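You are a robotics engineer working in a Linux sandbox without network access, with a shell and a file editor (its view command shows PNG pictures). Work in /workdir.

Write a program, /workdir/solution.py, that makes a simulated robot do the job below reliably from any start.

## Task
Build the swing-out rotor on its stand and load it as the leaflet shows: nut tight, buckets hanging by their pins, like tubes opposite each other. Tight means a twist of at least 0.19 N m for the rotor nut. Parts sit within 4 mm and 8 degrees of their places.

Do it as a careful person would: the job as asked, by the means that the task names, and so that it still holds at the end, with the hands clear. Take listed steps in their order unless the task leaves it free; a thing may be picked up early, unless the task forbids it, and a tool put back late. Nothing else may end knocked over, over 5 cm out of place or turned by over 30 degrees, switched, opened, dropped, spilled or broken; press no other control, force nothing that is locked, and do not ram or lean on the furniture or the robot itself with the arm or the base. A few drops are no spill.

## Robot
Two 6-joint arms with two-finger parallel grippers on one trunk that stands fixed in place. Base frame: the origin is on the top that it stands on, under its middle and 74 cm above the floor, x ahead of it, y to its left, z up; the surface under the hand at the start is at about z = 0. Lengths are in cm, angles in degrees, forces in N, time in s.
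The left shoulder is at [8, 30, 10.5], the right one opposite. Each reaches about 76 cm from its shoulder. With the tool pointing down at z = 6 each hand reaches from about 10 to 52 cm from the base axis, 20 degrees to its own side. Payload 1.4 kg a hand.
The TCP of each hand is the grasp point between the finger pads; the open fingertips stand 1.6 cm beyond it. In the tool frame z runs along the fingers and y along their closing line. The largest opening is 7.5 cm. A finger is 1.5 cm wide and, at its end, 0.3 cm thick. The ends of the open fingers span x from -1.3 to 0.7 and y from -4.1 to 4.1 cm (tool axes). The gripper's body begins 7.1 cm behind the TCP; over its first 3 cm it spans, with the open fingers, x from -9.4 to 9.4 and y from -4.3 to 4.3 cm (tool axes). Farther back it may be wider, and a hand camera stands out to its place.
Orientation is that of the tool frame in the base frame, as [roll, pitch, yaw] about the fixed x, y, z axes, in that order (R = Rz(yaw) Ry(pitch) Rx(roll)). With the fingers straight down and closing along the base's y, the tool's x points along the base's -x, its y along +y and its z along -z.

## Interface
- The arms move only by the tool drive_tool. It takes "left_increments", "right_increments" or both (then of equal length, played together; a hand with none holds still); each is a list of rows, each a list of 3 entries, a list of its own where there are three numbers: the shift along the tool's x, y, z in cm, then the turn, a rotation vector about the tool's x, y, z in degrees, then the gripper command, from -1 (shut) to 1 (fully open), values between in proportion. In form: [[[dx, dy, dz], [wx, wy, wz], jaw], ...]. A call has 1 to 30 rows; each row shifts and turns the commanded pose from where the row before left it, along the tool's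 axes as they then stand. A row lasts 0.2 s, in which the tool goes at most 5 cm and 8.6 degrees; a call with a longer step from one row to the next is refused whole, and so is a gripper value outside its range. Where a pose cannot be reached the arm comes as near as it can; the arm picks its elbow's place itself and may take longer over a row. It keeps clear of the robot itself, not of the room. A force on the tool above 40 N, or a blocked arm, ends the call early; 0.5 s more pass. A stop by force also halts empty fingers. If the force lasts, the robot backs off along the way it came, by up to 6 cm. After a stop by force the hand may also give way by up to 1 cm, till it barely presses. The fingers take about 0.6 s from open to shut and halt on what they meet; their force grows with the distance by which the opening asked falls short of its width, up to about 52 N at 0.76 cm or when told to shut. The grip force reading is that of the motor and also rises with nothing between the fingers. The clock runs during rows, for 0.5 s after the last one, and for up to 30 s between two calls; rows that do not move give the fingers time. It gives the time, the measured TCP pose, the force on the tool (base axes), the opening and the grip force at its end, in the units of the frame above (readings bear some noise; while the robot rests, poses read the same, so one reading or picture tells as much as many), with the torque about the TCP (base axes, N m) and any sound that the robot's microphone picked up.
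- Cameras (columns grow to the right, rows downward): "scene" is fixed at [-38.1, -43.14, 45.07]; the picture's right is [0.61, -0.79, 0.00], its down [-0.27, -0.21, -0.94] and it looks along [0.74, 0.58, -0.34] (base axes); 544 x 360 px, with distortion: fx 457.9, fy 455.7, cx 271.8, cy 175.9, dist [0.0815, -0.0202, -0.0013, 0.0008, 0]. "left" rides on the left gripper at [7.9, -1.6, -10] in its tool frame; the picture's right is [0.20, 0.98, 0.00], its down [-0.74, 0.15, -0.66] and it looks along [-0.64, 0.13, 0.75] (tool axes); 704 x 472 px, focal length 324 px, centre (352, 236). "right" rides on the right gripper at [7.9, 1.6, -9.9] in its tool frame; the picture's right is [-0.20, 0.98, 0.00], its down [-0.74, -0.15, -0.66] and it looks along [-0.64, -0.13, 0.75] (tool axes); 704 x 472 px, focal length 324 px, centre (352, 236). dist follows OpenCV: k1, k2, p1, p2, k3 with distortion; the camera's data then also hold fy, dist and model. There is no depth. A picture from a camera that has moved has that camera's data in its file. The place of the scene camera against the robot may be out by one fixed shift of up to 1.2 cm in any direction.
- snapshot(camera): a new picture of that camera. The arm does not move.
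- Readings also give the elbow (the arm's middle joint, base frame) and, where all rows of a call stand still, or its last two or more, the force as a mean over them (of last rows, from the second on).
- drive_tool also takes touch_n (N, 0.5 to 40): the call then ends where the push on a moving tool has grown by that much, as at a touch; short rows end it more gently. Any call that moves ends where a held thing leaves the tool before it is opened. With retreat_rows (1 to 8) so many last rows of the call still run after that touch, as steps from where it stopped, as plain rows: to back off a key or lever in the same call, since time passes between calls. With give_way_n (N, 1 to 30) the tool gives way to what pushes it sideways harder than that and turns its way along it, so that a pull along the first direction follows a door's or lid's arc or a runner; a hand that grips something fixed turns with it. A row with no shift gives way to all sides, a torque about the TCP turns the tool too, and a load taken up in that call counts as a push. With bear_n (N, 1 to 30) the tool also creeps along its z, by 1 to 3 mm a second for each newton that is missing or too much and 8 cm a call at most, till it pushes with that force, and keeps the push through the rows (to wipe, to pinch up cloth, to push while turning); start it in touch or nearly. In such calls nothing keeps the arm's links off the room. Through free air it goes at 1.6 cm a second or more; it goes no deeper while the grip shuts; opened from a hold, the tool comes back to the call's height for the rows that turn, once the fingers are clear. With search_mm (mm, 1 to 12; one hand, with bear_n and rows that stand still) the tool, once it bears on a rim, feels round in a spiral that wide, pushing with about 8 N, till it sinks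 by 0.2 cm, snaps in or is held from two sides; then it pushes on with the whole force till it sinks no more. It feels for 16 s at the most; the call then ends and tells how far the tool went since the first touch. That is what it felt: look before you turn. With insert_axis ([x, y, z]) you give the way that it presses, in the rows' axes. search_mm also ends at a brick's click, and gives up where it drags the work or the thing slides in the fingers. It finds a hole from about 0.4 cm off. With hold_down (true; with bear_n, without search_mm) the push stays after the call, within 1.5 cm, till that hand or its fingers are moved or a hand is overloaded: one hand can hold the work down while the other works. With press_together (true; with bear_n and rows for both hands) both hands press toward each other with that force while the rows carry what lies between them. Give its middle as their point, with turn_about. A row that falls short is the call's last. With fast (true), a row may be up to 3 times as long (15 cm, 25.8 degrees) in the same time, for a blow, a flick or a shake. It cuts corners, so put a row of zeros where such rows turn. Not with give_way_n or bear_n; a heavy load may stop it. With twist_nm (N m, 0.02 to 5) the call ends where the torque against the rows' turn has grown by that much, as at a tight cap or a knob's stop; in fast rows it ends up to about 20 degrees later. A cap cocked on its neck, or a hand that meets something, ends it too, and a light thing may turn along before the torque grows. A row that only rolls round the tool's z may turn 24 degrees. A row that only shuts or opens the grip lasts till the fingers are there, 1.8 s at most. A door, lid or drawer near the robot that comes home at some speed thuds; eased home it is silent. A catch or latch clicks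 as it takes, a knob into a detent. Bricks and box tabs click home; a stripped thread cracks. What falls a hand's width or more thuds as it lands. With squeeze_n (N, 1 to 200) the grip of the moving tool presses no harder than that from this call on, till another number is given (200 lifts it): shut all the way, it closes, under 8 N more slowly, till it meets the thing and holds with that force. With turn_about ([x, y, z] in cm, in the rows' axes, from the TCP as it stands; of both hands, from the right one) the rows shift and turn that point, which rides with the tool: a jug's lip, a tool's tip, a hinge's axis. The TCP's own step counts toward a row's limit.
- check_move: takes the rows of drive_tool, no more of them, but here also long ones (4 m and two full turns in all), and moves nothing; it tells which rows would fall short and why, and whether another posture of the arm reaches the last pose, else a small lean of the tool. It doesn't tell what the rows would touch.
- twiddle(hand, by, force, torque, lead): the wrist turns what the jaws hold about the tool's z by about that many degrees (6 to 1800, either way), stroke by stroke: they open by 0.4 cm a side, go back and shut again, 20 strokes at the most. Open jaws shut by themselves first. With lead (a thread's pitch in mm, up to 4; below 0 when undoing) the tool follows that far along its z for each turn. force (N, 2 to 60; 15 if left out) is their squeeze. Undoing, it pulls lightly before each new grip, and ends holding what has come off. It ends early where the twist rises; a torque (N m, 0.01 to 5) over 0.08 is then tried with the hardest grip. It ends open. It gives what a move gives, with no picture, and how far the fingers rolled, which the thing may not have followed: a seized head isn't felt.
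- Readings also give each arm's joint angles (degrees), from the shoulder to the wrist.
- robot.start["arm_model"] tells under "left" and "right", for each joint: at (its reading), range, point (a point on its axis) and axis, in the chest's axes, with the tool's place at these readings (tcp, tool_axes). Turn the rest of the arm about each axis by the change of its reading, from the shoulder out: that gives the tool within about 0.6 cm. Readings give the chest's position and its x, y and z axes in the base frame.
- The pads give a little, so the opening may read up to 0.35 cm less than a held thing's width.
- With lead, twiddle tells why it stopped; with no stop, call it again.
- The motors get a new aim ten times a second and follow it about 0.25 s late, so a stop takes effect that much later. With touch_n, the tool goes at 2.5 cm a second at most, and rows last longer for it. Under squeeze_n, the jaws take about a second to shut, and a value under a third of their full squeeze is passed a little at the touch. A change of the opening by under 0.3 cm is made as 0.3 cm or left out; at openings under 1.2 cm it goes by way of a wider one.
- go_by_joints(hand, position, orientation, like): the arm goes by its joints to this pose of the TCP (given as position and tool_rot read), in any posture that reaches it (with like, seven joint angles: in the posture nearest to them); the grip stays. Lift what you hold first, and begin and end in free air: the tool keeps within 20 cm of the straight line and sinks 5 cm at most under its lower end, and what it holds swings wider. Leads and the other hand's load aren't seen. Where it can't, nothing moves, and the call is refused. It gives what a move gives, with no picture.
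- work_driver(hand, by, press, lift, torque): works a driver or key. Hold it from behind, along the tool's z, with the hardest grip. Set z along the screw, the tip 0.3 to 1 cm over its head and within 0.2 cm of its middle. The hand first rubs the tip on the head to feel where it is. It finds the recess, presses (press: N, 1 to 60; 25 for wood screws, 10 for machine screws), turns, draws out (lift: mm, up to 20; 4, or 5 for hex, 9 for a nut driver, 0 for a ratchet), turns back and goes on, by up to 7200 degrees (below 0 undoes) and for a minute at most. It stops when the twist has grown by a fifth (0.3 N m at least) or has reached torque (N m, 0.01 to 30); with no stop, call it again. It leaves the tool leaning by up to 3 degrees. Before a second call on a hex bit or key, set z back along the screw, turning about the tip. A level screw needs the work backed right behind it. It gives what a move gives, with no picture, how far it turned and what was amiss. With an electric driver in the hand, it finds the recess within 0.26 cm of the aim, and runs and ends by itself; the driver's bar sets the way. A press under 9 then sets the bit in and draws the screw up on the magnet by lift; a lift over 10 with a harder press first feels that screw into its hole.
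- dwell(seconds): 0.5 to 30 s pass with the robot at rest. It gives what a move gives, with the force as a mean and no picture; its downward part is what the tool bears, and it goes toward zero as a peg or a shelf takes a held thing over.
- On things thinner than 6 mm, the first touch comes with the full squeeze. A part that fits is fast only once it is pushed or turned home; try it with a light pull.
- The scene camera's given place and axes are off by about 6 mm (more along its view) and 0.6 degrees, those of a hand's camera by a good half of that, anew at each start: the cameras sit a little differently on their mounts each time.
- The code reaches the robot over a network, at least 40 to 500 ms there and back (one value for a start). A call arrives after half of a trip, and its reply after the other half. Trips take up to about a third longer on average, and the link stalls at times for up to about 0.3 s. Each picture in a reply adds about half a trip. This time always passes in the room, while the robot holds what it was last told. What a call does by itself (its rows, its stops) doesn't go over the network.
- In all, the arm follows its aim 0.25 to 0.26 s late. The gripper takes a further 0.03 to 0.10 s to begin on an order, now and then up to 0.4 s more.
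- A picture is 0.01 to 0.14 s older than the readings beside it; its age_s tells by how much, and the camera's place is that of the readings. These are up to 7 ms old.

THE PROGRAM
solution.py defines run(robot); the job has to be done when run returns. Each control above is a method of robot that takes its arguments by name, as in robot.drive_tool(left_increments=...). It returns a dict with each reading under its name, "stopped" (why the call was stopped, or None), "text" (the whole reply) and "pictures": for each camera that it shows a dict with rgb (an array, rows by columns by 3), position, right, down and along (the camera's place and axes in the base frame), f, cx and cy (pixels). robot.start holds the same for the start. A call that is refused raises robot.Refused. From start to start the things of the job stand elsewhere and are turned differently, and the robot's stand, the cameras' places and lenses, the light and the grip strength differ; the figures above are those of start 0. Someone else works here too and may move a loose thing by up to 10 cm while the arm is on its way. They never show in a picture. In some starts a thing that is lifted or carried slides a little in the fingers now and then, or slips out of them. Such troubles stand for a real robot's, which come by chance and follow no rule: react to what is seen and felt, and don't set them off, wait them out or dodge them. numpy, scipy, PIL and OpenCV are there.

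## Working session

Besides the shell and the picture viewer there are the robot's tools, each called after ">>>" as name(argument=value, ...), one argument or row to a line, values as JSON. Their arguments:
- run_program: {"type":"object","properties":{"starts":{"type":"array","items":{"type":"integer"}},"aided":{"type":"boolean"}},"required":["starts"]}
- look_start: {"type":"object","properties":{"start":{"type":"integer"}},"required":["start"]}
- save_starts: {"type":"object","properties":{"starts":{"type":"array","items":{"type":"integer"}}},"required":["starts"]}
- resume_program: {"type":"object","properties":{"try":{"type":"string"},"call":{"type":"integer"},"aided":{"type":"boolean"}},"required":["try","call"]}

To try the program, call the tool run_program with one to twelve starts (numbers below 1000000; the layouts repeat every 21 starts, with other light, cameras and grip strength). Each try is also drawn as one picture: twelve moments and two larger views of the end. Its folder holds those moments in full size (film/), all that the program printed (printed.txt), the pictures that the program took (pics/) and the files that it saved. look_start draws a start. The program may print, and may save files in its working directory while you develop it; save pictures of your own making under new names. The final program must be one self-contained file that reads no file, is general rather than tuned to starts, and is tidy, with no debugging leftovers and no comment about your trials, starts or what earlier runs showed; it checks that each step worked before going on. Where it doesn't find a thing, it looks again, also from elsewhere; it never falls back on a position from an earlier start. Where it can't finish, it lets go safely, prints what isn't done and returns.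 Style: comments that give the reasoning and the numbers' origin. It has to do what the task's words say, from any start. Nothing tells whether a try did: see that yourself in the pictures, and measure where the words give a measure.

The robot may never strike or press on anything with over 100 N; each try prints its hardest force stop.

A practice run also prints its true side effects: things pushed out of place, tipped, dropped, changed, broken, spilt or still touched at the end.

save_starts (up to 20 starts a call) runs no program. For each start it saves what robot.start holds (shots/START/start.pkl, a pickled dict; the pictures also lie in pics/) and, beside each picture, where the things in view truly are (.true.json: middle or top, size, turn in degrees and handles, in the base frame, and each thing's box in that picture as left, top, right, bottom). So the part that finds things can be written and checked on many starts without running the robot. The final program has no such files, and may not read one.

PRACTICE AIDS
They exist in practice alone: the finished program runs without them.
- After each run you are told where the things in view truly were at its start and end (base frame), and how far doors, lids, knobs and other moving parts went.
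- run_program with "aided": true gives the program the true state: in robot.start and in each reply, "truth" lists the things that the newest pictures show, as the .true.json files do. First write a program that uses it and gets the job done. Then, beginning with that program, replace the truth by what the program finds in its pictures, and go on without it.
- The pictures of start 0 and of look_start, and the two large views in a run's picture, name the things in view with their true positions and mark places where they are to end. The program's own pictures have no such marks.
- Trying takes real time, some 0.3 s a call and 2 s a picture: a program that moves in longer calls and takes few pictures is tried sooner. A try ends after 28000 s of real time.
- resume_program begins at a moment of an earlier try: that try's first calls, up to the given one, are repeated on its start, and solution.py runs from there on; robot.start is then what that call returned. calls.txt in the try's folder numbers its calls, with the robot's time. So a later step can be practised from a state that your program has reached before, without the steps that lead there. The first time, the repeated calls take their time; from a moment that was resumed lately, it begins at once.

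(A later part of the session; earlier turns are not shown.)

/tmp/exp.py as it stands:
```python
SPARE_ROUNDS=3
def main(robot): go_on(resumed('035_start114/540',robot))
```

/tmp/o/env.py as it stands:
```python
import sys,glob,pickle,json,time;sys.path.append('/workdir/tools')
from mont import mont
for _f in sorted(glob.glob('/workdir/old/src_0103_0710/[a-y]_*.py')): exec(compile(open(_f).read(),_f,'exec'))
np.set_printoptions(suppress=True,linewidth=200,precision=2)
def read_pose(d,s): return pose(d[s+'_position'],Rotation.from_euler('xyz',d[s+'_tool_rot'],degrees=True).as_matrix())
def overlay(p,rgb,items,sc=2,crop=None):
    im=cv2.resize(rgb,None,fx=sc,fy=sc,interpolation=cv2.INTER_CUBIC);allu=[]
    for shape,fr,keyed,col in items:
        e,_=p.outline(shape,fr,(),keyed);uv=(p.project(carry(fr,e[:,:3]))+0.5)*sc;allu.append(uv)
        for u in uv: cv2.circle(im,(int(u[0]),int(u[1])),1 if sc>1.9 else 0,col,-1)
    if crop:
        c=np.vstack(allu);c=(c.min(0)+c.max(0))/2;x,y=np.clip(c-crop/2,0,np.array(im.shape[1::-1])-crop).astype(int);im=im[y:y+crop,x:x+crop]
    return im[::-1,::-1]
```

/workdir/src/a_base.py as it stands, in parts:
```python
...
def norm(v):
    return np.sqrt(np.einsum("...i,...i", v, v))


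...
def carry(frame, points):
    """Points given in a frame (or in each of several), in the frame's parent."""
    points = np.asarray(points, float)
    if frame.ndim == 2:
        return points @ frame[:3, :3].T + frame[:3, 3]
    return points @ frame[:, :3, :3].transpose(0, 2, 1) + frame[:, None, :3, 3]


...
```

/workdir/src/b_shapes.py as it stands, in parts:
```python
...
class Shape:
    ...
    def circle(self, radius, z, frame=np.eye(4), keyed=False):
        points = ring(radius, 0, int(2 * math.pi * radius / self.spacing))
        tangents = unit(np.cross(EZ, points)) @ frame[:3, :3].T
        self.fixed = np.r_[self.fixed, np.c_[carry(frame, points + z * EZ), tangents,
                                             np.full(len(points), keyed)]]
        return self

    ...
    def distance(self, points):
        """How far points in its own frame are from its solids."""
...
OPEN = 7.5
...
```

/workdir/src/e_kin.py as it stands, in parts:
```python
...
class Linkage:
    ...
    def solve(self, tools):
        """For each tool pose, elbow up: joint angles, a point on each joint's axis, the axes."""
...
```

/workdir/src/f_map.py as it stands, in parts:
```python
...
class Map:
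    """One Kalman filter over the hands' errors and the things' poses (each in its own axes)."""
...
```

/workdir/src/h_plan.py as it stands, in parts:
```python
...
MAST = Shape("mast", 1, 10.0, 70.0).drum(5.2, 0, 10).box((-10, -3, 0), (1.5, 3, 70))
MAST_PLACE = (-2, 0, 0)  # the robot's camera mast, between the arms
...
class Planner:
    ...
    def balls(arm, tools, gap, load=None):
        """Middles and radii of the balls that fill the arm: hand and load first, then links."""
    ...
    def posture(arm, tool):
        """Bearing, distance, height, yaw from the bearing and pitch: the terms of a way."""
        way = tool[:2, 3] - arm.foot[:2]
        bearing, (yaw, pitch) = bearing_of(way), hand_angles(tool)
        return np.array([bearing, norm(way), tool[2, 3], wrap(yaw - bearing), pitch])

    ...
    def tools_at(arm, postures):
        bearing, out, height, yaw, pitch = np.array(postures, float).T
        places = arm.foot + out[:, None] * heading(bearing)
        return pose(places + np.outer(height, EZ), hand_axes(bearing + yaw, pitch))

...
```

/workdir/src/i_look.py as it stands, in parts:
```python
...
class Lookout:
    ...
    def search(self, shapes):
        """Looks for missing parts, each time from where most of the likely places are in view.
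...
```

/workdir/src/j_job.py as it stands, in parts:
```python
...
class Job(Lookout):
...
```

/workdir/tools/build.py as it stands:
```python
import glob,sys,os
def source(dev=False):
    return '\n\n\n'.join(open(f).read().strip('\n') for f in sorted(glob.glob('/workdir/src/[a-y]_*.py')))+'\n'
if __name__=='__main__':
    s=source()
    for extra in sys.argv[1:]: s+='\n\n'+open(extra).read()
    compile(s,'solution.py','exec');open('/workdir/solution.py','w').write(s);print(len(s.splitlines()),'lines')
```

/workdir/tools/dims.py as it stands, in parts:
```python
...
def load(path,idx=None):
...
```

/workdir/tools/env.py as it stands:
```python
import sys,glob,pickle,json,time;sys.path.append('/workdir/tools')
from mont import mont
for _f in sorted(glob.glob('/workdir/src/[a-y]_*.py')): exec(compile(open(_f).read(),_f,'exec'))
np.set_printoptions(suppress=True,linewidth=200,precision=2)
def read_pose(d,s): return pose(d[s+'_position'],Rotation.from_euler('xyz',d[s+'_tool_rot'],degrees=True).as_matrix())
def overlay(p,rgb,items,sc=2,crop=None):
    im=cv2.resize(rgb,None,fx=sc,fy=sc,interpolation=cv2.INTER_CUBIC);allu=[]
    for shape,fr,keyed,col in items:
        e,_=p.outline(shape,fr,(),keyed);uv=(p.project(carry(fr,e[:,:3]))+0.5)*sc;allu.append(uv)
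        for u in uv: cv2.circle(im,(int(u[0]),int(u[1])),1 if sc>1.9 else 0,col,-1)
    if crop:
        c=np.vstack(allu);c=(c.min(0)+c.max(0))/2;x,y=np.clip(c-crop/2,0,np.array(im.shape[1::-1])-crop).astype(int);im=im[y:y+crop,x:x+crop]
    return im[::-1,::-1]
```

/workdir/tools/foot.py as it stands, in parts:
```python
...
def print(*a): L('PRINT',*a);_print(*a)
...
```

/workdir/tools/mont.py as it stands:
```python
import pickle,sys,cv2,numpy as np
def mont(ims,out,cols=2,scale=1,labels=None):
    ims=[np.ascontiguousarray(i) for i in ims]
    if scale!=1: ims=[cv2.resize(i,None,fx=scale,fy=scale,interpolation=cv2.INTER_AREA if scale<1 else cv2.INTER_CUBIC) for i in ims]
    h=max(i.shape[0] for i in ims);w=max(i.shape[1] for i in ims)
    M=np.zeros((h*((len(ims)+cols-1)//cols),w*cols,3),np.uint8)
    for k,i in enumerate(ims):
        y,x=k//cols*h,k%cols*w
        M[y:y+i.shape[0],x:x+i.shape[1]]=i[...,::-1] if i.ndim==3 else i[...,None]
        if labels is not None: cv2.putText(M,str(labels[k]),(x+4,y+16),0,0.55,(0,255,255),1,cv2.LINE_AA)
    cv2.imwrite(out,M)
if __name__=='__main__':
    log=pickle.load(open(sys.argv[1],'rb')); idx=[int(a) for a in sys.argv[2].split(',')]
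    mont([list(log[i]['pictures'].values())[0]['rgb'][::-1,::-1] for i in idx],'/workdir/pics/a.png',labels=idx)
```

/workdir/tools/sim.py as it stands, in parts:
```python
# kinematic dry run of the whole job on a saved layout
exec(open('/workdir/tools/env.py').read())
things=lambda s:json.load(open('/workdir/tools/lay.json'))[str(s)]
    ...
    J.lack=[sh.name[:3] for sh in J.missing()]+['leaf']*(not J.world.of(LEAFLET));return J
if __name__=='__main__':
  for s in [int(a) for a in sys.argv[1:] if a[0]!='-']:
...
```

>>> resume_program(
  try="039_start211",
  call=1,
)

```text
start 211: the program crashed; ended at 1 s after 0 calls; force stops 0; side effects: none; picture: runs/040_start211/film.png
truly, at the start (base frame, cm): rotor stand middle [28.1, 6.3, 6.3], turned -29.0 degrees; collar middle [40.7, 12.7, 0.6], turned 122.0 degrees; rotor middle [25.3, 26.2, 1.3], turned -72.0 degrees; thick washer middle [37.0, -42.9, 0.4], turned -68.0 degrees; swing bucket middle [29.0, 42.4, 4.0], turned -98.0 degrees; tube sleeve middle [43.1, -39.0, 4.3], turned -163.0 degrees; yellow tube middle [46.5, -7.5, 6.6], turned -82.0 degrees; swing bucket middle [46.9, 47.9, 4.0], turned -113.0 degrees; tube sleeve middle [32.9, -10.8, 4.3], turned -56.0 degrees; red tube middle [48.3, -20.6, 6.6], turned -82.0 degrees; swing bucket middle [44.2, 35.5, 4.0], turned -51.0 degrees; tube sleeve middle [24.7, -10.3, 4.3], turned -147.0 degrees; yellow tube middle [47.1, -11.9, 6.6], turned -82.0 degrees; swing bucket middle [48.6, 16.1, 4.0], turned 131.0 degrees; tube sleeve middle [12.8, -11.1, 4.3], turned -170.0 degrees; red tube middle [47.7, -16.3, 6.6], turned -82.0 degrees
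truly, at the end (base frame, cm): rotor stand middle [28.1, 6.3, 6.3], turned -29.0 degrees; collar middle [40.7, 12.7, 0.6], turned 122.0 degrees; rotor middle [25.3, 26.2, 1.3], turned -72.0 degrees; thick washer middle [37.0, -42.9, 0.4], turned -68.0 degrees; swing bucket middle [29.0, 42.4, 4.0], turned -98.0 degrees; tube sleeve middle [43.1, -39.0, 4.3], turned -163.0 degrees; yellow tube middle [46.5, -7.5, 6.6], turned -82.0 degrees; swing bucket middle [46.9, 47.9, 4.0], turned -113.0 degrees; tube sleeve middle [32.9, -10.8, 4.3], turned -56.0 degrees; red tube middle [48.3, -20.6, 6.6], turned -82.0 degrees; swing bucket middle [44.2, 35.5, 4.0], turned -51.0 degrees; tube sleeve middle [24.7, -10.3, 4.3], turned -147.0 degrees; yellow tube middle [47.1, -11.9, 6.6], turned -82.0 degrees; swing bucket middle [48.6, 16.1, 4.0], turned 131.0 degrees; tube sleeve middle [12.8, -11.1, 4.3], turned -170.0 degrees; red tube middle [47.7, -16.3, 6.6], turned -82.0 degrees
Traceback (most recent call last):
  File "solution.py", line 2568, in run
    J=Job(robot);P=J.planner;rng=np.random.default_rng(1);out=[]
  File "solution.py", line 1587, in __init__
    self.arms = [Arm(robot, side) for side in ("left", "right")]
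                 ~~~^^^^^^^^^^^^^
  File "solution.py", line 1216, in __init__
    super().__init__(robot.start, side)
    ~~~~~~~~~~~~~~~~^^^^^^^^^^^^^^^^^^^
  File "solution.py", line 795, in __init__
    self.eye = Eye(start["pictures"][side], self.read)
                   ~~~~~~~~~~~~~~~~~^^^^^^
KeyError: 'left'
```

```bash
cd /workdir && sed -i "s#^    J=Job(robot);#    robot.start=pickle.load(open('/workdir/runs/039_start211/log.pkl','rb'))[0];J=Job(robot);#" /tmp/probe.py && python3 tools/build.py /tmp/probe.py
```

```text
2584 lines
```

>>> resume_program(
  try="039_start211",
  call=1,
)

```text
start 211: the program ran to its end; ended at 594 s after 1504 calls; force stops 0; side effects: none; picture: runs/041_start211/film.png
truly, at the start (base frame, cm): rotor stand middle [28.1, 6.3, 6.3], turned -29.0 degrees; collar middle [40.7, 12.7, 0.6], turned 122.0 degrees; rotor middle [25.3, 26.2, 1.3], turned -72.0 degrees; thick washer middle [37.0, -42.9, 0.4], turned -68.0 degrees; swing bucket middle [29.0, 42.4, 4.0], turned -98.0 degrees; tube sleeve middle [43.1, -39.0, 4.3], turned -163.0 degrees; yellow tube middle [46.5, -7.5, 6.6], turned -82.0 degrees; swing bucket middle [46.9, 47.9, 4.0], turned -113.0 degrees; tube sleeve middle [32.9, -10.8, 4.3], turned -56.0 degrees; red tube middle [48.3, -20.6, 6.6], turned -82.0 degrees; swing bucket middle [44.2, 35.5, 4.0], turned -51.0 degrees; tube sleeve middle [24.7, -10.3, 4.3], turned -147.0 degrees; yellow tube middle [47.1, -11.9, 6.6], turned -82.0 degrees; swing bucket middle [48.6, 16.1, 4.0], turned 131.0 degrees; tube sleeve middle [12.8, -11.1, 4.3], turned -170.0 degrees; red tube middle [47.7, -16.3, 6.6], turned -82.0 degrees
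truly, at the end (base frame, cm): rotor stand middle [28.1, 6.3, 6.3], turned -29.0 degrees; collar middle [40.7, 12.7, 0.6], turned 122.0 degrees; rotor middle [25.3, 26.2, 1.3], turned -72.0 degrees; thick washer middle [37.0, -42.9, 0.4], turned -68.0 degrees; swing bucket middle [29.0, 42.4, 4.0], turned -98.0 degrees; tube sleeve middle [43.1, -39.0, 4.3], turned -163.0 degrees; yellow tube middle [46.5, -7.5, 6.6], turned -82.0 degrees; swing bucket middle [46.9, 47.9, 4.0], turned -113.0 degrees; tube sleeve middle [32.9, -10.8, 4.3], turned -56.0 degrees; red tube middle [48.3, -20.6, 6.6], turned -82.0 degrees; swing bucket middle [44.2, 35.5, 4.0], turned -51.0 degrees; tube sleeve middle [24.7, -10.3, 4.3], turned -147.0 degrees; yellow tube middle [47.1, -11.9, 6.6], turned -82.0 degrees; swing bucket middle [48.6, 16.1, 4.0], turned 131.0 degrees; tube sleeve middle [12.8, -11.1, 4.3], turned -170.0 degrees; red tube middle [47.7, -16.3, 6.6], turned -82.0 degrees
1500
```

```bash
cd /workdir && cat > /tmp/pr.py <<'EOF'
exec(open('/workdir/tools/env.py').read())
import re
start,reads,out=pickle.load(open('/workdir/runs/041_start211/probe.pkl','rb'))
class R: pass
R.start=start
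J=Job(R);J.world=J.planner.world=Map(J.arms);P=J.planner
if __name__=='__main__':
  c=collections.Counter(re.sub(r'[-0-9.]+','N',t)[:170] for _,_,t in out)
  for k,v in c.most_common(8): print(v,repr(k))
  print([t for _,_,t in out if 'body' in t][0])
EOF
python3 /tmp/pr.py
```

```text
1117 'every row is in reach'
25 "left hand would fall short: row N (row N: the arm would meet the robot's body; short by N cm and N degrees; no clear posture reaches the last pose from here; it does with"
22 "left hand would fall short: row N, N, N, N, N, N (row N: the arm would meet the robot's body; short by N cm and N degrees; no clear posture reaches the last pose from her"
19 "left hand would fall short: row N, N, N, N, N, N, N, N (row N: the arm would meet the robot's body; short by N cm and N degrees; no clear posture reaches the last pose fr"
18 "left hand would fall short: row N, N, N (row N: the arm would meet the robot's body; short by N cm and N degrees; no clear posture reaches the last pose from here; it doe"
18 "left hand would fall short: row N, N, N, N, N, N, N (row N: the arm would meet the robot's body; short by N cm and N degrees; no clear posture reaches the last pose from "
15 "left hand would fall short: row N, N, N, N, N, N, N, N, N, N, N, N (row N: the arm would meet the robot's body; short by N cm and N degrees; no clear posture reaches the "
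13 "left hand would fall short: row N, N (row N: the arm would meet the robot's body; short by N cm and N degrees; no clear posture reaches the last pose from here; it does w"
right hand would fall short: row 25, 26, 27, 28, 29, 30 (row 25: the arm would meet the robot's body; short by 0.5 cm and 0.0 degrees; no clear posture reaches the last pose from here; it does with the tool turned by [-29.0, -5.0, 6.0] degrees about the base axes)
```

```bash
cd /workdir && cat > /tmp/pr2.py <<'EOF'
__name__='x';exec(open('/tmp/pr.py').read())
rows=[]
for side,T,t in out:
    arm=J.arms[side=='right'];m=re.search(r'short: row (\d+)',t);k=int(m.group(1))-1 if m else 30
    why='ok' if not m else 'body' if 'body' in t else t[t.index(': ',t.index('(')):][:40]
    rows.append((arm,T,k,why,P.room(arm,T,OPEN)))
print(collections.Counter(r[3] for r in rows))
bad=[r for r in rows if r[3]=='body']
print('room at first bad row',np.percentile([r[4][r[2]] for r in bad],[5,25,50,75,90,95,100]).round(1))
np.set_printoptions(suppress=True,precision=0,linewidth=200)
n=0
for arm,T,k,why,room in bad:
    if room[k]>0.3:
        n+=1
        if n<32:
            a,p,_=arm.linkage.solve(T[k][None]);f=lambda v:np.r_[norm((v-arm.foot)[:2]),v[2]]
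            print(arm.side[0],'%.1f'%room[k],P.posture(arm,T[k]),a[0],'knuckle',f(p[0,3]),'wrist',f(p[0,4]),p[0,4],'cam',f((T[k]@arm.eye.mount)[:3,3]))
print(n)
EOF
python3 /tmp/pr2.py
```

```text
Counter({'ok': 1117, 'body': 373, ': the arm would meet the other arm; shor': 10})
room at first bad row [-2.4 -1.3 -0.3  0.5  1.8  2.5  3.7]
r 3.5 [ 87.  15.   7. -77. -11.] [ 63. -17. 134.  70.  81.  53.] knuckle [19. 30.] wrist [18. 23.] [ 14. -14.  23.] cam [16. 19.]
l 3.4 [-48.  23.  10.  18.  66.] [ 71. -60. 163.  18. 128.  20.] knuckle [ 4. 24.] wrist [11. 20.] [ 9. 20. 20.] cam [13.  6.]
r 0.6 [-51.  13.   4.  90.  -3.] [-29. -29. 146.  64.  93. -68.] knuckle [14. 28.] wrist [14. 20.] [ 18. -37.  20.] cam [13. 14.]
r 0.3 [  4.  12.   5. -90.  30.] [ 24. -27. 142.  77. 118. 113.] knuckle [15. 29.] wrist [13. 22.] [ 18. -25.  22.] cam [19. 10.]
l 1.7 [-97.  15.   6. -66.  34.] [ 75. -32. 143.  67.  57. -87.] knuckle [13. 30.] wrist [13. 22.] [ 9. 17. 22.] cam [13. 10.]
l 0.6 [-51.  13.   6.  82.   2.] [ 34. -30. 142.  68.  91.  66.] knuckle [14. 30.] wrist [14. 22.] [17. 22. 22.] cam [16. 15.]
l 2.4 [-72.  15.   4. -77.  31.] [ 54. -25. 144.  65.  59. -97.] knuckle [15. 28.] wrist [15. 21.] [15. 18. 21.] cam [15.  8.]
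r 2.7 [ 69.  15.   4. -80.   2.] [ 55. -24. 143.  60.  92.  66.] knuckle [16. 28.] wrist [16. 21.] [ 15. -17.  21.] cam [17. 14.]
l 0.3 [69. 14.  4. 33. 28.] [-58. -46. 152.  54. 109.  41.] knuckle [ 8. 28.] wrist [11. 21.] [12. 39. 21.] cam [9. 9.]
l 0.3 [52. 22. 11.  4. 56.] [-48. -59. 155.  28.  96.   4.] knuckle [ 4. 28.] wrist [11. 24.] [13. 38. 24.] cam [10. 10.]
l 0.6 [-27.  18.   7. 136. -27.] [-14. -34. 150.  62.  63.  96.] knuckle [12. 27.] wrist [12. 20.] [18. 33. 20.] cam [20. 19.]
r 1.5 [-65.  14.   6. -60.  23.] [-55. -36. 144.  64. 112.  68.] knuckle [12. 30.] wrist [13. 23.] [ 13. -40.  23.] cam [14. 12.]
l 0.9 [-47.  12.   4.  84. -17.] [ 12. -17. 144.  64.  77.  48.] knuckle [18. 26.] wrist [16. 18.] [22. 27. 18.] cam [14. 16.]
l 2.6 [-101.   15.    7.   52.  -11.] [ 84. -10. 130.  70.  84.  34.] knuckle [22. 30.] wrist [20. 22.] [ 8. 10. 22.] cam [14. 18.]
l 1.2 [ 41.  14.   5. -64.  25.] [-54. -35. 144.  65.  65. -75.] knuckle [12. 30.] wrist [13. 22.] [13. 40. 22.] cam [12. 11.]
l 2.1 [47. 13.  3. 48. 11.] [-51. -32. 148.  57.  97.  44.] knuckle [13. 28.] wrist [14. 20.] [15. 41. 20.] cam [11. 11.]
l 0.7 [  8.  12.   6. -63.  -0.] [  8. -29. 141.  68.  90. -47.] knuckle [14. 30.] wrist [14. 23.] [20. 28. 23.] cam [ 9. 16.]
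l 1.2 [-93.  28.   5. -66.  36.] [ 80.  -2. 125.  49.  55. -77.] knuckle [25. 29.] wrist [26. 21.] [10.  5. 21.] cam [24.  9.]
r 1.0 [37. 12.  5. 66.  6.] [ 47. -31. 143.  65.  85. -56.] knuckle [13. 30.] wrist [14. 22.] [ 15. -20.  22.] cam [10. 14.]
l 1.0 [-46.  13.   5. -61.   9.] [ 52. -32. 144.  63.  83. -53.] knuckle [13. 29.] wrist [14. 22.] [14. 19. 22.] cam [10. 13.]
l 3.0 [-49.  14.   4. -89. -32.] [ 90.  -2. 140.  64. 113. -44.] knuckle [22. 23.] wrist [19. 16.] [ 6. 11. 16.] cam [13. 16.]
r 2.6 [75. 15.  6. 79. 24.] [ 64. -28. 139.  68.  66. -90.] knuckle [15. 30.] wrist [15. 23.] [ 12. -17.  23.] cam [16. 12.]
l 3.0 [ 52.  13.   4.  68. -36.] [-86.   9. 134.  69.  71.  28.] knuckle [26. 21.] wrist [22. 14.] [ 7. 52. 14.] cam [14. 16.]
l 0.7 [-27.  10.  10. -53.  -5.] [ 46. -28. 131.  81.  93. -33.] knuckle [15. 34.] wrist [14. 27.] [16. 20. 27.] cam [ 6. 21.]
l 0.8 [-80.  41.   8.  14.  63.] [ 86.  -2. 139. -18. 108.  10.] knuckle [22. 23.] wrist [29. 19.] [ 8.  1. 19.] cam [29.  5.]
l 1.2 [ -69.   22.    9. -114.  -30.] [102. -10. 133.  62. 120. -79.] knuckle [21. 28.] wrist [20. 21.] [ 2. 10. 21.] cam [21. 21.]
r 0.4 [ 22.  14.   7. -63.  47.] [ 61. -28. 143.  78. 135. 108.] knuckle [14. 29.] wrist [13. 22.] [ 12. -19.  22.] cam [15.  8.]
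l 1.2 [ 64.  13.   4. -93. -18.] [-28. -17. 145.  63. 105. -55.] knuckle [17. 25.] wrist [16. 18.] [20. 37. 18.] cam [13. 16.]
l 0.6 [-0. 13.  4. 79. 32.] [ 23. -29. 145.  71. 121. 103.] knuckle [14. 28.] wrist [13. 21.] [18. 25. 21.] cam [17.  9.]
l 1.9 [  73.   19.    4. -136.  -28.] [ -36.  -28.  156.   48.  117. -100.] knuckle [13. 24.] wrist [13. 16.] [17. 38. 16.] cam [20. 16.]
l 0.6 [-54.  12.   6.  58.  10.] [ 48. -36. 143.  66.  98.  53.] knuckle [12. 30.] wrist [13. 23.] [14. 21. 23.] cam [12. 14.]
113
```

```bash
cd /workdir && cat > /tmp/pr3.py <<'EOF'
__name__='x';exec(open('/tmp/pr.py').read())
rows=[]
for side,T,t in out:
    arm=J.arms[side=='right'];m=re.search(r'short: row (\d+)',t);k=int(m.group(1))-1 if m else 30
    why='ok' if not m else 'body' if 'body' in t else 'other'
    rows.append((arm,T,k,why))
if __name__=='x':
  ims=[]
  for z in (0,-8,-16.5):
    im=np.full((760,400,3),255,np.uint8);f=lambda p:(int((p[0]+10)*8),int((55-p[1])*8))
    for arm,T,k,why in rows:
        s=1 if arm.side=='left' else -1
        for p in carry(T[:k],[(0,0,z)])[:,0]*(1,s,1):
            if p[2]<8-z*0.75: cv2.circle(im,f(p),1,(0,170,0),-1)
    for arm,T,k,why in rows:
        s=1 if arm.side=='left' else -1
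        if why!='ok':
            p=carry(T[k],(0,0,z))*(1,s,1)
            if p[2]<8-z*.75: cv2.circle(im,f(p),2,(0,0,255) if why=='body' else (255,0,0),-1)
    cv2.circle(im,f((6,30)),45,0,1);cv2.circle(im,f((-2,0)),40,0,1);ims.append(im)
  cv2.imwrite('/workdir/pics/show.png',np.hstack(ims))
EOF
python3 /tmp/pr3.py
```

```text
(no output)
```

View /workdir/pics/show.png

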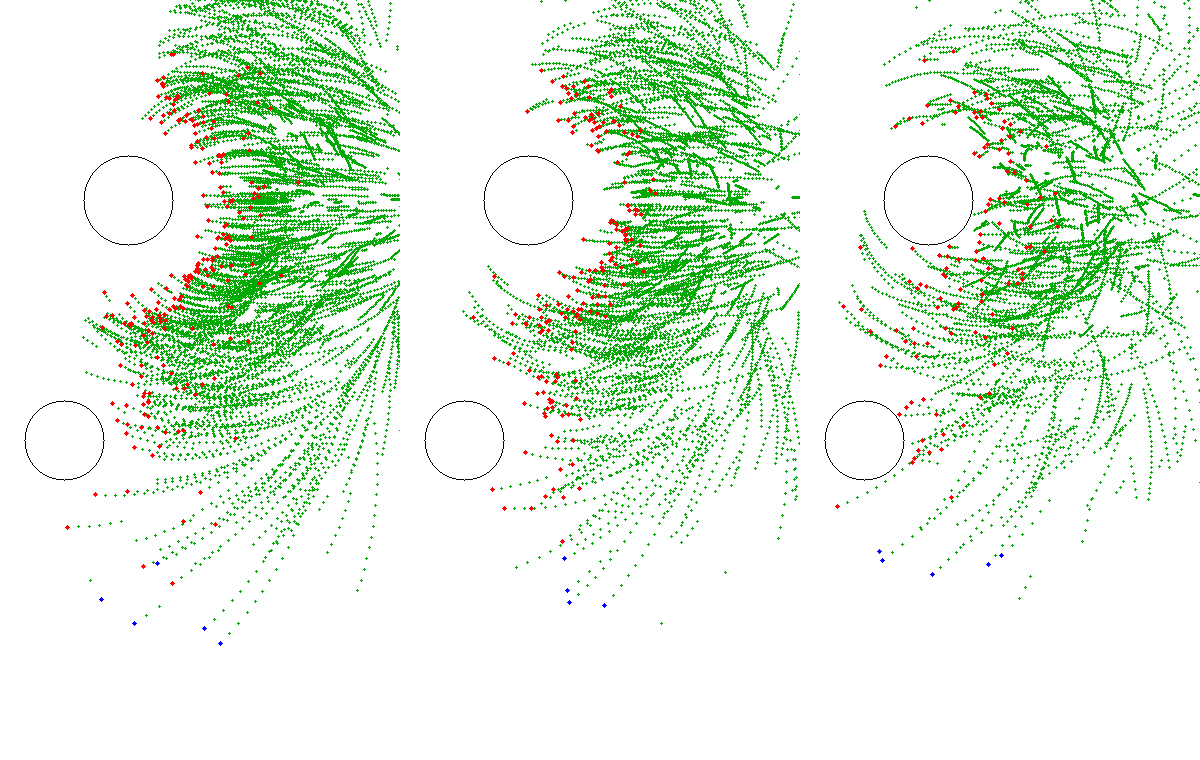

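```bash
cd /workdir && cat > /tmp/pr4.py <<'EOF'
exec(open('/tmp/pr3.py').read().split("if __name__=='x':")[0])
from scipy.optimize import minimize,least_squares
good=[];bad=[]
M=np.diag([1,-1,1,1.])
for arm,T,k,why in rows:
    if why=='other': continue
    TT=T if arm.side=='left' else M@T@M
    good+=list(TT[max(k-1,0):k])+list(TT[max(k-6,0):max(k-5,0)])
    if why=='body' : bad.append(TT[k])
good,bad=np.array(good),np.array(bad);A=J.arms[0]
def sbox(p,lo,hi):
    d=np.maximum(lo-p,p-hi);return norm(np.maximum(d,0))+np.minimum(d.max(-1),0)
def scyl(p,r,h):
    d=np.stack([norm(p[...,:2])-r,p[...,2]-h],-1);return norm(np.maximum(d,0))+np.minimum(d.max(-1),0)
G=P.balls(A,good,OPEN);B=P.balls(A,bad,OPEN);rad=G[1];hand=np.arange(len(rad))<len(rad)-8
def model(x,m):
    p=m-A.foot
    d1=(sbox(p[:,hand],np.array([-x[0],-x[1],-5]),np.array([x[0],x[1],x[2]]))-rad[hand]).min(1)-x[3]
    d2=(scyl(p[:,hand],5.6,x[5])-rad[hand]).min(1)-x[4]
    q=m-MAST_PLACE
    d3=(MAST.distance(q.reshape(-1,3)).reshape(q.shape[:2])-rad).min(1)-x[6]
    d4=(scyl(p[:,-2:],5.6,x[5])-rad[-2:]).min(1)-x[7]
    return np.array([d1,d2,d3,d4])
def loss(x):
    g,b=model(x,G[0]).min(0),model(x,B[0]).min(0)
    return np.r_[np.maximum(-g,0),np.maximum(b,0)]
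np.set_printoptions(suppress=True,precision=1,linewidth=200)
if __name__=='x':
 for x0 in ([8,8,5,1,1,14,1,0],[5,9,10,1,1,14,1,0],[4,10,2,2,1,14,1,0]):
  r=least_squares(loss,x0,loss='soft_l1',f_scale=.3,max_nfev=40);x=r.x
  g,b=model(x,G[0]),model(x,B[0]);print(x,'%.1f'%r.cost,'good<-.5',(g.min(0)<-.5).sum(),'bad>.5',(b.min(0)>.5).sum(),'bad>1.5',(b.min(0)>1.5).sum(),np.bincount(b.argmin(0)))
EOF
python3 /tmp/pr4.py
```

```text
[13.4 21.  14.  -9.7  0.4 13.2 -0.5  0. ] 41.7 good<-.5 67 bad>.5 62 bad>1.5 11 [ 70 215  88]
[ 13.8  21.4  14.9 -10.2   0.3  13.2  -0.5   0. ] 41.2 good<-.5 68 bad>.5 60 bad>1.5 11 [ 74 211  88]
[ 1.5  9.1  3.6  2.3  0.4 13.1 -0.5  0. ] 40.9 good<-.5 69 bad>.5 59 bad>1.5 12 [ 74 211  88]
```

```bash
cd /workdir && cat > /tmp/pr5.py <<'EOF'
exec(open('/tmp/pr4.py').read().split("if __name__=='x':\n for")[0])
x=np.array([1.5,9.1,3.6,2.3,.4,13.1,-.5,0])
b=model(x,B[0]);g=model(x,G[0])
np.set_printoptions(precision=0)
def show(T,v):
    a,p,_=A.linkage.solve(T[None]);print(np.array2string(v,precision=1),P.posture(A,T),a[0],'tcp',T[:3,3]-A.foot,'wrist',p[0,4]-A.foot,'cam',(T@A.eye.mount)[:3,3]-A.foot)
for i in np.argsort(-b.min(0))[:16]: show(bad[i],b[:,i])
print()
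for i in np.argsort(g.min(0))[:8]: show(good[i],g[:,i])
T=P.tools_at(A,[[-45.07,19.9,2.76,-134.79,-42],[-44.33,20.15,2.91,-135.53,-18]]);print(np.array2string(model(x,P.balls(A,T,OPEN)[0]).T,precision=1))
EOF
python3 /tmp/pr5.py
```

```text
[29.2 33.3  6.3 35.4] [-88.  46.   7.  87.   4.] [84. 46. 53. 81. 94. 83.] tcp [  2. -46.   7.] wrist [  5. -46.  24.] cam [ -7. -47.  16.]
[ 7.2  3.5 23.3 16.7] [  1.  11.  10. -14.   4.] [  2. -30. 133.  74.  89. -11.] tcp [11.  0. 10.] wrist [14. -1. 27.] cam [ 2.  0. 19.]
[22.2 27.4  3.5 25. ] [-83.  48.   5.   7.  42.] [ 85.  22. 102.  14.  95.   6.] tcp [  6. -48.   5.] wrist [  4. -40.  20.] cam [  1. -36.   7.]
[ 3.6  2.7 12.6 16.8] [-59.  13.  10. -10.  11.] [ 60. -33. 133.  70.  88.  -9.] tcp [  7. -11.  10.] wrist [  7. -12.  27.] cam [ 2. -3. 18.]
[13.4 16.3  2.1 13.2] [-66.  33.   7.  47.  64.] [ 88.  -6. 140.   8. 147.  48.] tcp [ 13. -30.   7.] wrist [  1. -26.  18.] cam [  1. -27.   4.]
[ 3.3  1.9  6.6 16.4] [-82.  14.   9. -11.   9.] [ 83. -29. 133.  66.  89.  -9.] tcp [  2. -14.   9.] wrist [  2. -16.  26.] cam [ 1. -4. 17.]
[18.7 23.4  1.8 17.3] [-75.  42.   3.  30.  53.] [ 84.  11. 128.  -5. 120.  26.] tcp [ 11. -41.   3.] wrist [  3. -33.  17.] cam [  1. -33.   3.]
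[21.8 24.6  1.8 18.5] [-76.  42.   8.  42.  65.] [ 91.   9. 124.  -2. 139.  34.] tcp [ 10. -41.   8.] wrist [ -0. -34.  19.] cam [ -1. -36.   5.]
[10.6 14.2  1.7 18.2] [-93.  28.   5. -66.  36.] [ 80.  -2. 125.  49.  55. -77.] tcp [ -1. -28.   5.] wrist [  4. -25.  21.] cam [  9. -22.   9.]
[ 5.   7.6  1.7 15.7] [ -69.   22.    9. -114.  -30.] [102. -10. 133.  62. 120. -79.] tcp [  8. -21.   9.] wrist [ -4. -20.  21.] cam [ 10. -19.  21.]
[16.  19.6  1.7 26.5] [-77.  31.   8. -75. -11.] [ 89.  17.  97.  71. 100. -62.] tcp [  7. -31.   8.] wrist [  0. -34.  24.] cam [ 11. -26.  20.]
[ 8.7  1.5 22.5 16.7] [-21.  14.  11. -18.  23.] [ 17. -42. 135.  66.  82. -20.] tcp [13. -5. 11.] wrist [11. -3. 28.] cam [ 3.  1. 17.]
[5.3 7.5 1.5 2.8] [-78.  30.   3.  20.  66.] [ 93. -20. 168. -30. 122.  16.] tcp [  6. -29.   3.] wrist [ -1. -17.  14.] cam [ -2. -19.   0.]
[ 6.2  1.5 21.7 15.8] [-20.  13.   7. -18.   1.] [ 24. -22. 134.  67.  90. -13.] tcp [13. -5.  7.] wrist [16. -7. 24.] cam [ 5. -1. 17.]
[ 6.9  1.5 19.7 16.3] [-31.  15.   9.  -7.  10.] [ 31. -28. 134.  64.  89.  -6.] tcp [13. -7.  9.] wrist [14. -8. 26.] cam [ 4. -3. 17.]
[ 9.5 10.5  1.3 16.3] [-69.  25.  10.  59.  67.] [102.  -9. 131.  61. 157.  94.] tcp [  9. -23.  10.] wrist [ -4. -21.  21.] cam [ -3. -23.   7.]

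[26.3 29.9 -3.7 26.4] [-85.  44.  11.  60.  66.] [102.  22.  97.  35. 153.  61.] tcp [  4. -44.  11.] wrist [ -9. -39.  22.] cam [ -8. -40.   8.]
[28.9 32.6 -3.7 34.9] [-101.   45.    8.   81.   25.] [105.  42.  56.  80. 115.  84.] tcp [ -9. -45.   8.] wrist [-12. -44.  25.] cam [-20. -42.  14.]
[25.1 27.6 -3.7 33.8] [-102.   39.   14.  -76.    5.] [106.  29.  63.  86.  85. -72.] tcp [ -8. -38.  14.] wrist [-11. -38.  31.] cam [  1. -36.  23.]
[ 6.3 10.8 -3.  22. ] [-82.  21.   9. -56. -20.] [100.   7. 113.  76. 102. -37.] tcp [  3. -20.   9.] wrist [ -5. -27.  23.] cam [  5. -17.  21.]
[ 8.2 12.3 -2.9 22.2] [-80.  23.   9. -67. -16.] [ 97.   6. 112.  73. 102. -49.] tcp [  4. -23.   9.] wrist [ -3. -28.  23.] cam [  7. -19.  20.]
[23.  24.2 -2.6 31.6] [-101.   43.   14.  -19.   26.] [100.  22.  75.  58.  81. -19.] tcp [ -8. -43.  14.] wrist [ -7. -40.  31.] cam [ -4. -32.  19.]
[29.3 33.4 -2.4 32.8] [-96.  48.   8.  45.  28.] [ 99.  36.  69.  56. 111.  45.] tcp [ -5. -48.   8.] wrist [ -7. -45.  25.] cam [-13. -40.  13.]
[13.8 16.5 -2.4 23.1] [-78.  29.   8. -94. -15.] [ 94.   8. 109.  66. 104. -77.] tcp [  6. -29.   8.] wrist [ -2. -30.  23.] cam [ 11. -26.  20.]
[[-1.7  2.5  8.4  6.6]
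 [ 0.9  3.  11.   9.9]]
```

```bash
cd /workdir && awk '$1>=566 && $1<=800' runs/039_start210/dev.txt | grep -v -e "state saved" -e "recover" -e "arrive" -e " search " -e " insert .*!!" -e "bring.*!!" | tr -s ' ' | cut -c1-190 | head -110
```

```text
 567 look#134 l T sle q0.80 s1.00 x2
 568 shut gap 3.47
 569 pick L sleeve[18.3 9.5 1.6] (0,5) -> True gap 3.47 posture [-59. 24. 11. -2. 17.] 2.4s
 569 PRINT rig: lets go of sleeve at [20.9 10.2 16.2]
 570 PRINT the sleeve has slipped out of the fingers
 574 look#135 l T sle q0.35 s0.54 x29 | *sle q0.85 s0.54 x7
 576 look#136 l T sle q0.31 s0.68 x9 | *sle q0.76 s0.70 x3
 576 inspect sleeve[41.1 17. 3.2] 2 -> ((),()) 
 576 plan sleeve[41.1 17. 3.2] seat(bucket [42. 17.4 3.5]) -> (5.47,L,(2,5),seat(bucket [42. 17.4 3.5])) 
 578 look#137 l T sle q0.35 s0.66 x4 | *sle q0.76 s0.65 x1
 582 look#138 l T *buc q0.70 s0.36 x1 | sle q0.75 s0.62 x32 | *sle q0.73 s0.60 x1
 583 shut gap 3.81
 584 pick L sleeve[40.7 17.1 5. ] (2,5) -> True gap 3.81 posture [-21. 37. 14. 23. 18.] 2.2s
 584 check sleeve[40.7 17.1 5. ] !! no free way for the left arm
 584 PRINT no free way for the left arm
 588 look#139 l T?T? sle q0.64 s0.78 x97 | *sle q0.63 s0.79 x14 | buc q0.22 s0.47 x20
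 588 sight -> rel [-1.34 0.09 9.46] tilt 3.2 twist 0.0 F [-3.5, 1.3, -4.2]
 590 look#140 l TFT? sle q0.58 s0.77 x5 | buc q0.18 s0.65 x24
 590 sight -> rel [-0.09 -0.08 7.98] tilt 1.2 twist -0.0 F [3.5, -1.5, 1.5]
 590 bring -> seat(bucket [42. 17.4 3.5]) posture [-19. 39. 20. -7. 19.]
 593 look#141 l TFT? sle q0.61 s0.77 x5 | buc q0.11 s0.64 x18
 593 sight -> rel [0.04 0.09 7.37] tilt 0.5 twist -0.0 F [4.4, -0.8, 1.1]
 595 look#142 l TFT? sle q0.59 s0.78 x1 | buc q0.10 s0.65 x15
 595 sight -> rel [-0.06 -0.02 7.53] tilt 0.3 twist -0.0 F [4.2, -2.5, 1.5]
 596 lower -> True rel [-0.03 -0.04 6.45] tilt 0.1 twist 0.0 F [4.0, -1.2, 0.6]
 601 before wiggle h 0.86 aim-read -0.48 [3.0, -0.2, 3.4]
 603 before wiggle h 0.78 aim-read -0.75 [1.5, -0.5, 2.7]
 605 before wiggle h 0.71 aim-read -1.03 [-0.2, -0.2, 2.9]
 607 lower -> False rel [ 1.14 -0.75 0.62] tilt 3.8 twist 0.0 F [0.9, -0.3, 2.5]
 608 look#143 l T?T? *rot q0.54 s0.19 x9 | buc q0.19 s0.47 x26 | sle q0.26 s0.45 x6 | *sle q0.61 s0.41 x11
 608 insert -> seat(bucket [41.9 17.3 3.5]) 4.0s
 611 look#144 l T?TT *rot q0.70 s0.23 x13 | buc q0.25 s0.36 x41 | sle q0.24 s0.52 x22 | *sle q0.53 s0.46 x10
 611 let_go L seat(bucket [41.9 17.2 3.5]) -> 
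 613 look#145 l F buc q0.22 s0.65 x10 | sle q0.26 s0.59 x18
 615 look#146 l F buc q0.12 s0.60 x3 | sle q0.04 s0.59 x20
 617 look#147 l F buc q0.13 s0.54 x24 | sle q0.07 s0.63 x5
 619 look#148 l F buc q0.05 s0.65 x14 | sle q0.10 s0.68 x13
 621 look#149 l F buc q0.06 s0.56 x9 | sle q0.31 s0.71 x7
 621 inspect sleeve[42.6 17. 3.4] 2 -> () 4.9s
 623 look#150 l F G5 q0.40 s0.70 x0 | sle q0.25 s0.94 x68
 625 look#151 l F sle q0.27 s0.91 x71
 627 look#152 l F G4 q0.35 s0.72 x0 | sle q0.25 s0.95 x42
 629 look#153 l F sle q0.23 s1.00 x23
 631 look#154 l F G4 q0.32 s0.69 x2 | sle q0.13 s1.00 x3
 631 inspect sleeve[41.9 17.2 10.8] 2 -> () 3.4s
 631 check sleeve[41.9 17.2 10.8] !! the sleeve is not in its place
 631 PRINT the sleeve is not in its place
 635 look#155 l buc q0.12 s0.61 x0
 637 look#156 l *buc q0.70 s0.89 x3 +sleeve[41.3 31.3 1.5] +sleeve[22.5 4.6 1.5]
 637 plan sleeve[22.5 4.6 1.5] seat(bucket [41.9 17.2 3.6]) -> (-2.55,R,(0,1),seat(bucket [41.9 17.2 3.6])) 
 641 look#157 r T sle q0.97 s1.00 x19
 643 look#158 r T sle q0.92 s1.00 x10
 647 look#159 r T sle q0.84 s1.00 x37 | *sle q0.86 s1.00 x6
 650 look#160 r T sle q0.84 s1.00 x11
 651 shut gap 3.42
 652 pick R sleeve[22.3 4.4 10.3] (0,1) -> True gap 3.42 posture [ 52. 34. 11. -113. -36.]
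 654 look#161 r T sle q0.93 s0.80 x1
 654 sight -> rel [-0.29 -0.4 0.93] tilt 0.9 twist 0.0 F [0.8, 1.9, 0.7]
 654 bring -> seat(table [24. -4. 0.]) posture [ 56. 31. 10. -26. 51.]
 656 look#162 r T sle q0.90 s0.80 x1 | *buc q0.89 s0.85 x9 | *buc q0.91 s0.89 x12
 656 sight -> rel [-0.07 -0.03 0.63] tilt 0.1 twist 0.0 F [-1.1, 0.0, 0.4]
 657 insert -> seat(table [24. -4. 0.]) 
 660 look#163 r T sle q0.90 s0.95 x7
 660 let_go R seat(table [24. -4. 0.]) -> 
 660 plan sleeve[39.6 30. 0. ] seat(bucket [41.9 17.2 3.6]) -> (5.05,L,(4,5),seat(bucket [41.9 17.2 3.6])) 
 663 look#164 l T sle q0.86 s0.68 x1
 667 look#165 l T sle q0.82 s0.41 x5
 669 look#166 l T *rot q0.85 s0.19 x3 | sle q0.80 s0.39 x12 | *sle q0.85 s0.37 x5
 672 look#167 l T sle q0.86 s0.40 x2 | *sle q0.55 s0.59 x9
 673 shut gap 3.5
 674 pick L sleeve[39.2 30.2 1.6] (4,5) -> True gap 3.50 posture [-0. 33. 11. 46. 17.] 2.8s
 676 look#168 l TFT? sle q0.80 s0.76 x17 | *sle q0.81 s0.76 x1 | buc q0.22 s0.62 x8 | sle q0.00 s0.77 x0
 676 sight -> rel [-0.17 0.51 8.56] tilt 3.9 twist -0.0 F [-3.6, 0.9, -4.2]
 676 bring -> seat(bucket [41.9 17.2 3.6]) posture [-19. 37. 21. -1. 15.]
 681 look#169 l TFT? sle q0.77 s0.76 x0 | buc q0.29 s0.63 x30 | sle q0.00 s0.67 x0
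 681 sight -> rel [-0.14 -0.08 7.39] tilt 0.1 twist 0.0 F [2.0, -1.0, 1.7]
 685 look#170 l TFT? sle q0.77 s0.76 x0 | buc q0.32 s0.64 x28 | sle q0.00 s0.64 x0
 685 sight -> rel [-0.02 -0.03 7.55] tilt 0.2 twist -0.0 F [2.7, -1.4, 1.7]
 686 lower -> True rel [ 0.04 -0.06 6.19] tilt 0.7 twist 0.0 F [3.2, -1.4, 2.6]
 691 lower -> True rel [-0.1 0.06 -0.13] tilt 0.7 twist -0.0 F [3.8, -1.6, 0.1]
 692 look#171 l T?TT buc q0.39 s0.17 x46 | sle q0.63 s0.32 x2 | *sle q0.71 s0.33 x1
 692 insert -> seat(bucket [41.9 17.2 3.6]) 3.5s
 695 look#172 l T?TT buc q0.22 s0.33 x35 | sle q0.26 s0.53 x21 | *sle q0.55 s0.51 x11
 695 let_go L seat(bucket [41.9 17.2 3.6]) -> 
 697 look#173 l F buc q0.20 s0.59 x4 | sle q0.22 s0.70 x10 | sle q0.00 s0.85 x0 -sleeve[39.8 32.4 1.4]
 699 look#174 l F buc q0.14 s0.51 x5 | sle q0.13 s0.73 x14
 701 look#175 l F buc q0.06 s0.61 x9 | sle q0.04 s0.67 x1
 703 look#176 l F buc q0.07 s0.54 x1 | sle q0.18 s0.76 x10
 705 look#177 l F buc q0.19 s0.58 x8 | sle q0.16 s0.68 x2
 705 inspect sleeve[41.9 16.6 4. ] 2 -> () 4.9s
 707 look#178 l F sle q0.24 s1.00 x68 | buc q0.33 s0.50 x16
 709 look#179 l F sle q0.27 s0.89 x61
 711 look#180 l F G5 q0.37 s0.63 x0 | sle q0.23 s0.98 x46
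 713 look#181 l F sle q0.31 s1.00 x8
 715 look#182 l F sle q0.24 s0.99 x46
 715 inspect sleeve[41.9 17.2 10.8] 2 -> () 3.5s
 715 check sleeve[41.9 17.2 10.8] !! the sleeve is not in its place
 715 PRINT the sleeve is not in its place
 719 look#183 l buc q0.07 s0.62 x1
 721 look#184 l 
 725 look#185 r buc q0.20 s0.74 x6
 729 look#186 l buc q0.10 s0.71 x3
 731 look#187 l 
 734 look#188 r +sleeve[ 39.1 -24.1 1.5]
 734 plan sleeve[24.3 -3.6 -0. ] seat(bucket [41.9 17.2 3.6]) -> (5.57,L,(27,5),seat(bucket [41.9 17.2 3.6])) 
 737 look#189 l T sle q0.82 s1.00 x1 | sle q0.03 s0.64 x0 -sleeve[ 39.1 -24.1 1.5]
 741 look#190 l T sle q0.86 s1.00 x3
 743 look#191 l T sle q0.87 s1.00 x2
 744 shut gap 3.44
 745 pick L sleeve[24.1 -3.3 1.6] (27,5) -> True gap 3.44 posture [-61. 38. 11. 4. 17.] 2.8s
```

```bash
cd /workdir && awk '$1>=808 && $1<=900' runs/039_start211/dev.txt | grep -v -e "state saved" -e "recover" -e "arrive" -e " search " -e " insert .*!!" -e "bring.*!!" -e " sight " | tr -s ' ' | cut -c1-170 | head -48
```

```text
 810 look#192 r T sle q0.88 s1.00 x2
 811 shut gap 3.52
 812 pick R sleeve[ 42.6 -39.3 1.8] (1,6) -> True gap 3.52 posture [-14. 37. 11. 4. 23.]
 812 PRINT rig: lets go of sleeve at [ 39.8 -21.5 15.1]
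 813 PRINT the sleeve has slipped out of the fingers
 819 look#193 l T sle q0.47 s0.55 x36 | *sle q0.91 s0.55 x9
 823 look#194 r F sle q0.26 s0.67 x36
 827 look#195 l T sle q0.46 s0.82 x64 | *sle q0.68 s0.82 x4
 827 inspect sleeve[22.3 10.4 3.5] 2 -> ((),()) 2.9s
 827 plan sleeve[22.3 10.4 3.5] seat(bucket [22.7 9.3 3.5]) -> (5.57,L,(25,5),seat(bucket [22.7 9.3 3.5])) 
 829 look#196 l T sle q0.40 s0.75 x37 | *sle q0.73 s0.74 x2
 833 look#197 l T sle q0.62 s0.89 x49 | *sle q0.66 s0.90 x8
 836 look#198 l T sle q0.57 s0.90 x7
 837 shut gap 0.0
 837 pick L sleeve[22.4 9.9 3.2] (25,5) !! the fingers missed the sleeve
 837 check sleeve[22.4 9.9 3.2] !! the fingers missed the sleeve
 837 PRINT the fingers missed the sleeve
 841 look#199 l T *rot q0.86 s0.54 x4 | *buc q0.84 s0.38 x3 | sle q0.52 s0.95 x1 | *sle q0.65 s0.94 x3
 845 look#200 r F sle q0.08 s0.80 x6
 849 look#201 l T sle q0.27 s0.84 x42 | *sle q0.71 s0.84 x3
 849 inspect sleeve[22. 10. 3.4] 2 -> ((),()) 3.4s
 849 plan sleeve[22. 10. 3.4] seat(bucket [22.5 9. 3.5]) -> (5.06,L,(20,5),seat(bucket [22.5 9. 3.5])) 
 851 look#202 l T sle q0.72 s0.79 x72 | *sle q0.74 s0.79 x1 | *buc q0.87 s0.29 x10
 854 look#203 l T *buc q0.85 s0.25 x3 | sle q0.69 s0.86 x39 | *sle q0.68 s0.89 x1
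 856 look#204 l T sle q0.57 s0.90 x8
 858 look#205 l T sle q0.56 s0.94 x11 | *sle q0.61 s0.94 x0 | *yel q0.69 s0.38 x12
 859 shut gap 3.83
 860 pick L sleeve[22.5 10.5 5. ] (20,5) -> True gap 3.83 posture [-49. 25. 14. -51. 18.] 4.2s
 861 STOP stopped in row 7 (left hand): the held thing left the tool; the commanded pose is now the measured one [0.0, 0.0, 0.03] [1.0, -0.6, 0.8] gap 0.65 []
 861 check sleeve[16.1 11.6 9.4] !! the sleeve has slipped out of the fingers
 861 PRINT the sleeve has slipped out of the fingers
 866 look#206 r buc q0.13 s0.72 x14 +sleeve[ 38.1 -22.4 1.5]
 866 plan sleeve[ 38.1 -22.4 1.5] seat(bucket [22.5 9. 3.5]) -> (-2.38,R,(3,14),seat(bucket [22.5 9. 3.5])) 
 868 look#207 r T sle q0.89 s0.80 x9
 870 look#208 r T sle q0.87 s1.00 x5
 874 look#209 r T sle q0.88 s1.00 x6 | *sle q0.95 s1.00 x2
 875 shut gap 3.43
 876 pick R sleeve[ 37.5 -22.9 9.7] (3,14) -> True gap 3.43 posture [ 23. 25. 11. -40. 41.]
 878 look#210 r T sle q1.00 s0.78 x11
 878 bring -> seat(table [ 34. -14. 0.]) posture [ 29. 32. 11. -97. -43.]
 880 look#211 r T sle q1.00 s0.78 x0
 881 insert -> seat(table [ 34. -14. 0.]) 
 884 look#212 r T sle q0.98 s0.86 x5
 884 let_go R seat(table [ 34. -14. 0.]) -> 
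 884 plan sleeve[ 34.5 -14.4 0. ] seat(bucket [22.5 9. 3.5]) -> (4.91,R,(27,6),seat(bucket [22.5 9. 3.5])) 
 886 look#213 r T sle q0.91 s1.00 x8
 890 look#214 r T sle q0.88 s1.00 x12
 892 look#215 r T sle q0.88 s1.00 x6 | *sle q0.88 s0.38 x3
```

```bash
cd /workdir && cat tools/bl.py tools/env.py; head -30 tools/fullrep.py; cat tools/res.sh
```

```text
exec(open('/workdir/tools/st.py').read())
def before(run,n):
    """world, arm, wanted, picture of look n, as they were before it"""
    run=glob.glob('/workdir/runs/%s*'%run)[0]
    w,a,wanted,ls=load(run+'/before%03d.pkl'%n)
    d=pickle.load(open(run+'/look%03d.pkl'%n,'rb'))['data'];d['rgb']=cv2.imread(run+'/p%03d.png'%n)[...,::-1].copy()
    p=Picture(d,a);p.rgb=d['rgb'];return w,a,wanted,p
import sys,glob,pickle,json,time;sys.path.append('/workdir/tools')
from mont import mont
for _f in sorted(glob.glob('/workdir/src/[a-y]_*.py')): exec(compile(open(_f).read(),_f,'exec'))
np.set_printoptions(suppress=True,linewidth=200,precision=2)
def read_pose(d,s): return pose(d[s+'_position'],Rotation.from_euler('xyz',d[s+'_tool_rot'],degrees=True).as_matrix())
def overlay(p,rgb,items,sc=2,crop=None):
    im=cv2.resize(rgb,None,fx=sc,fy=sc,interpolation=cv2.INTER_CUBIC);allu=[]
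    for shape,fr,keyed,col in items:
        e,_=p.outline(shape,fr,(),keyed);uv=(p.project(carry(fr,e[:,:3]))+0.5)*sc;allu.append(uv)
        for u in uv: cv2.circle(im,(int(u[0]),int(u[1])),1 if sc>1.9 else 0,col,-1)
    if crop:
        c=np.vstack(allu);c=(c.min(0)+c.max(0))/2;x,y=np.clip(c-crop/2,0,np.array(im.shape[1::-1])-crop).astype(int);im=im[y:y+crop,x:x+crop]
    return im[::-1,::-1]
# open-loop replay of all looks of a run with the present code: fullrep.py [src=DIR] RUN...
import sys,os
os.environ['OMP_NUM_THREADS']=os.environ['OPENBLAS_NUM_THREADS']='1'
exec(open('/workdir/tools/bl.py').read())
cv2.setNumThreads(1)
A=sys.argv[1:];V='-v' in A
for a in A:
    if a.startswith('src='):
        for _f in sorted(glob.glob(a[4:]+'/[a-y]_*.py')): exec(compile(open(_f).read(),_f,'exec'))
    if a.startswith('x='): exec(open(a[2:]).read())
FITS=[];_try,_upd,_mea=Map.try_fit,Map.update,Map.measure;NOTES=[]
def tryf(self,*a): f=_try(self,*a);FITS.append([f,False]);return f
def upd(self,rows,info,pull):
    for f in FITS: f[1]=f[1] or (f[0] is not None and f[0].info is info)
    _upd(self,rows,info,pull)
def mea(self,p,ts,*a):
    FITS.clear();r=_mea(self,p,ts,*a)
    if FITS and FITS[0][0] is not None: NOTES.append((ts,FITS[0][0],any(u for f,u in FITS[1:]),r))
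    return r
Map.try_fit,Map.update,Map.measure=tryf,upd,mea
def replay(name):
    run=glob.glob('/workdir/runs/%s*'%name)[0];ns=sorted(int(f[-7:-4]) for f in glob.glob(run+'/look*.pkl'))
    W=None;S=collections.defaultdict(list);stand=[];offs=[];t0=time.process_time();unseen=0
    for n in ns:
        w,a,wanted,p=before(name,n)
        if W is not None:  # carry my estimates over into the recorded structure
            mine={t.slot.start:t for t in W.things};key=lambda x:x and x.slot.start
            keep=[i for h in w.hands for i in range(h.slot.start,h.slot.stop)];fresh=[]
            for h,H in zip(w.hands,W.hands): h.errors,h.anchor=H.errors,H.anchor
            for t in w.things:
#!/bin/bash
# res.sh RUN CALL [most troubles]: build a program that goes on from a saved state
cd /workdir; cat > /tmp/exp.py <<X
SPARE_ROUNDS=${3:-14}
def main(robot): go_on(resumed('$1/$2',robot))
X
python3 tools/build.py tools/foot.py /tmp/exp.py
```

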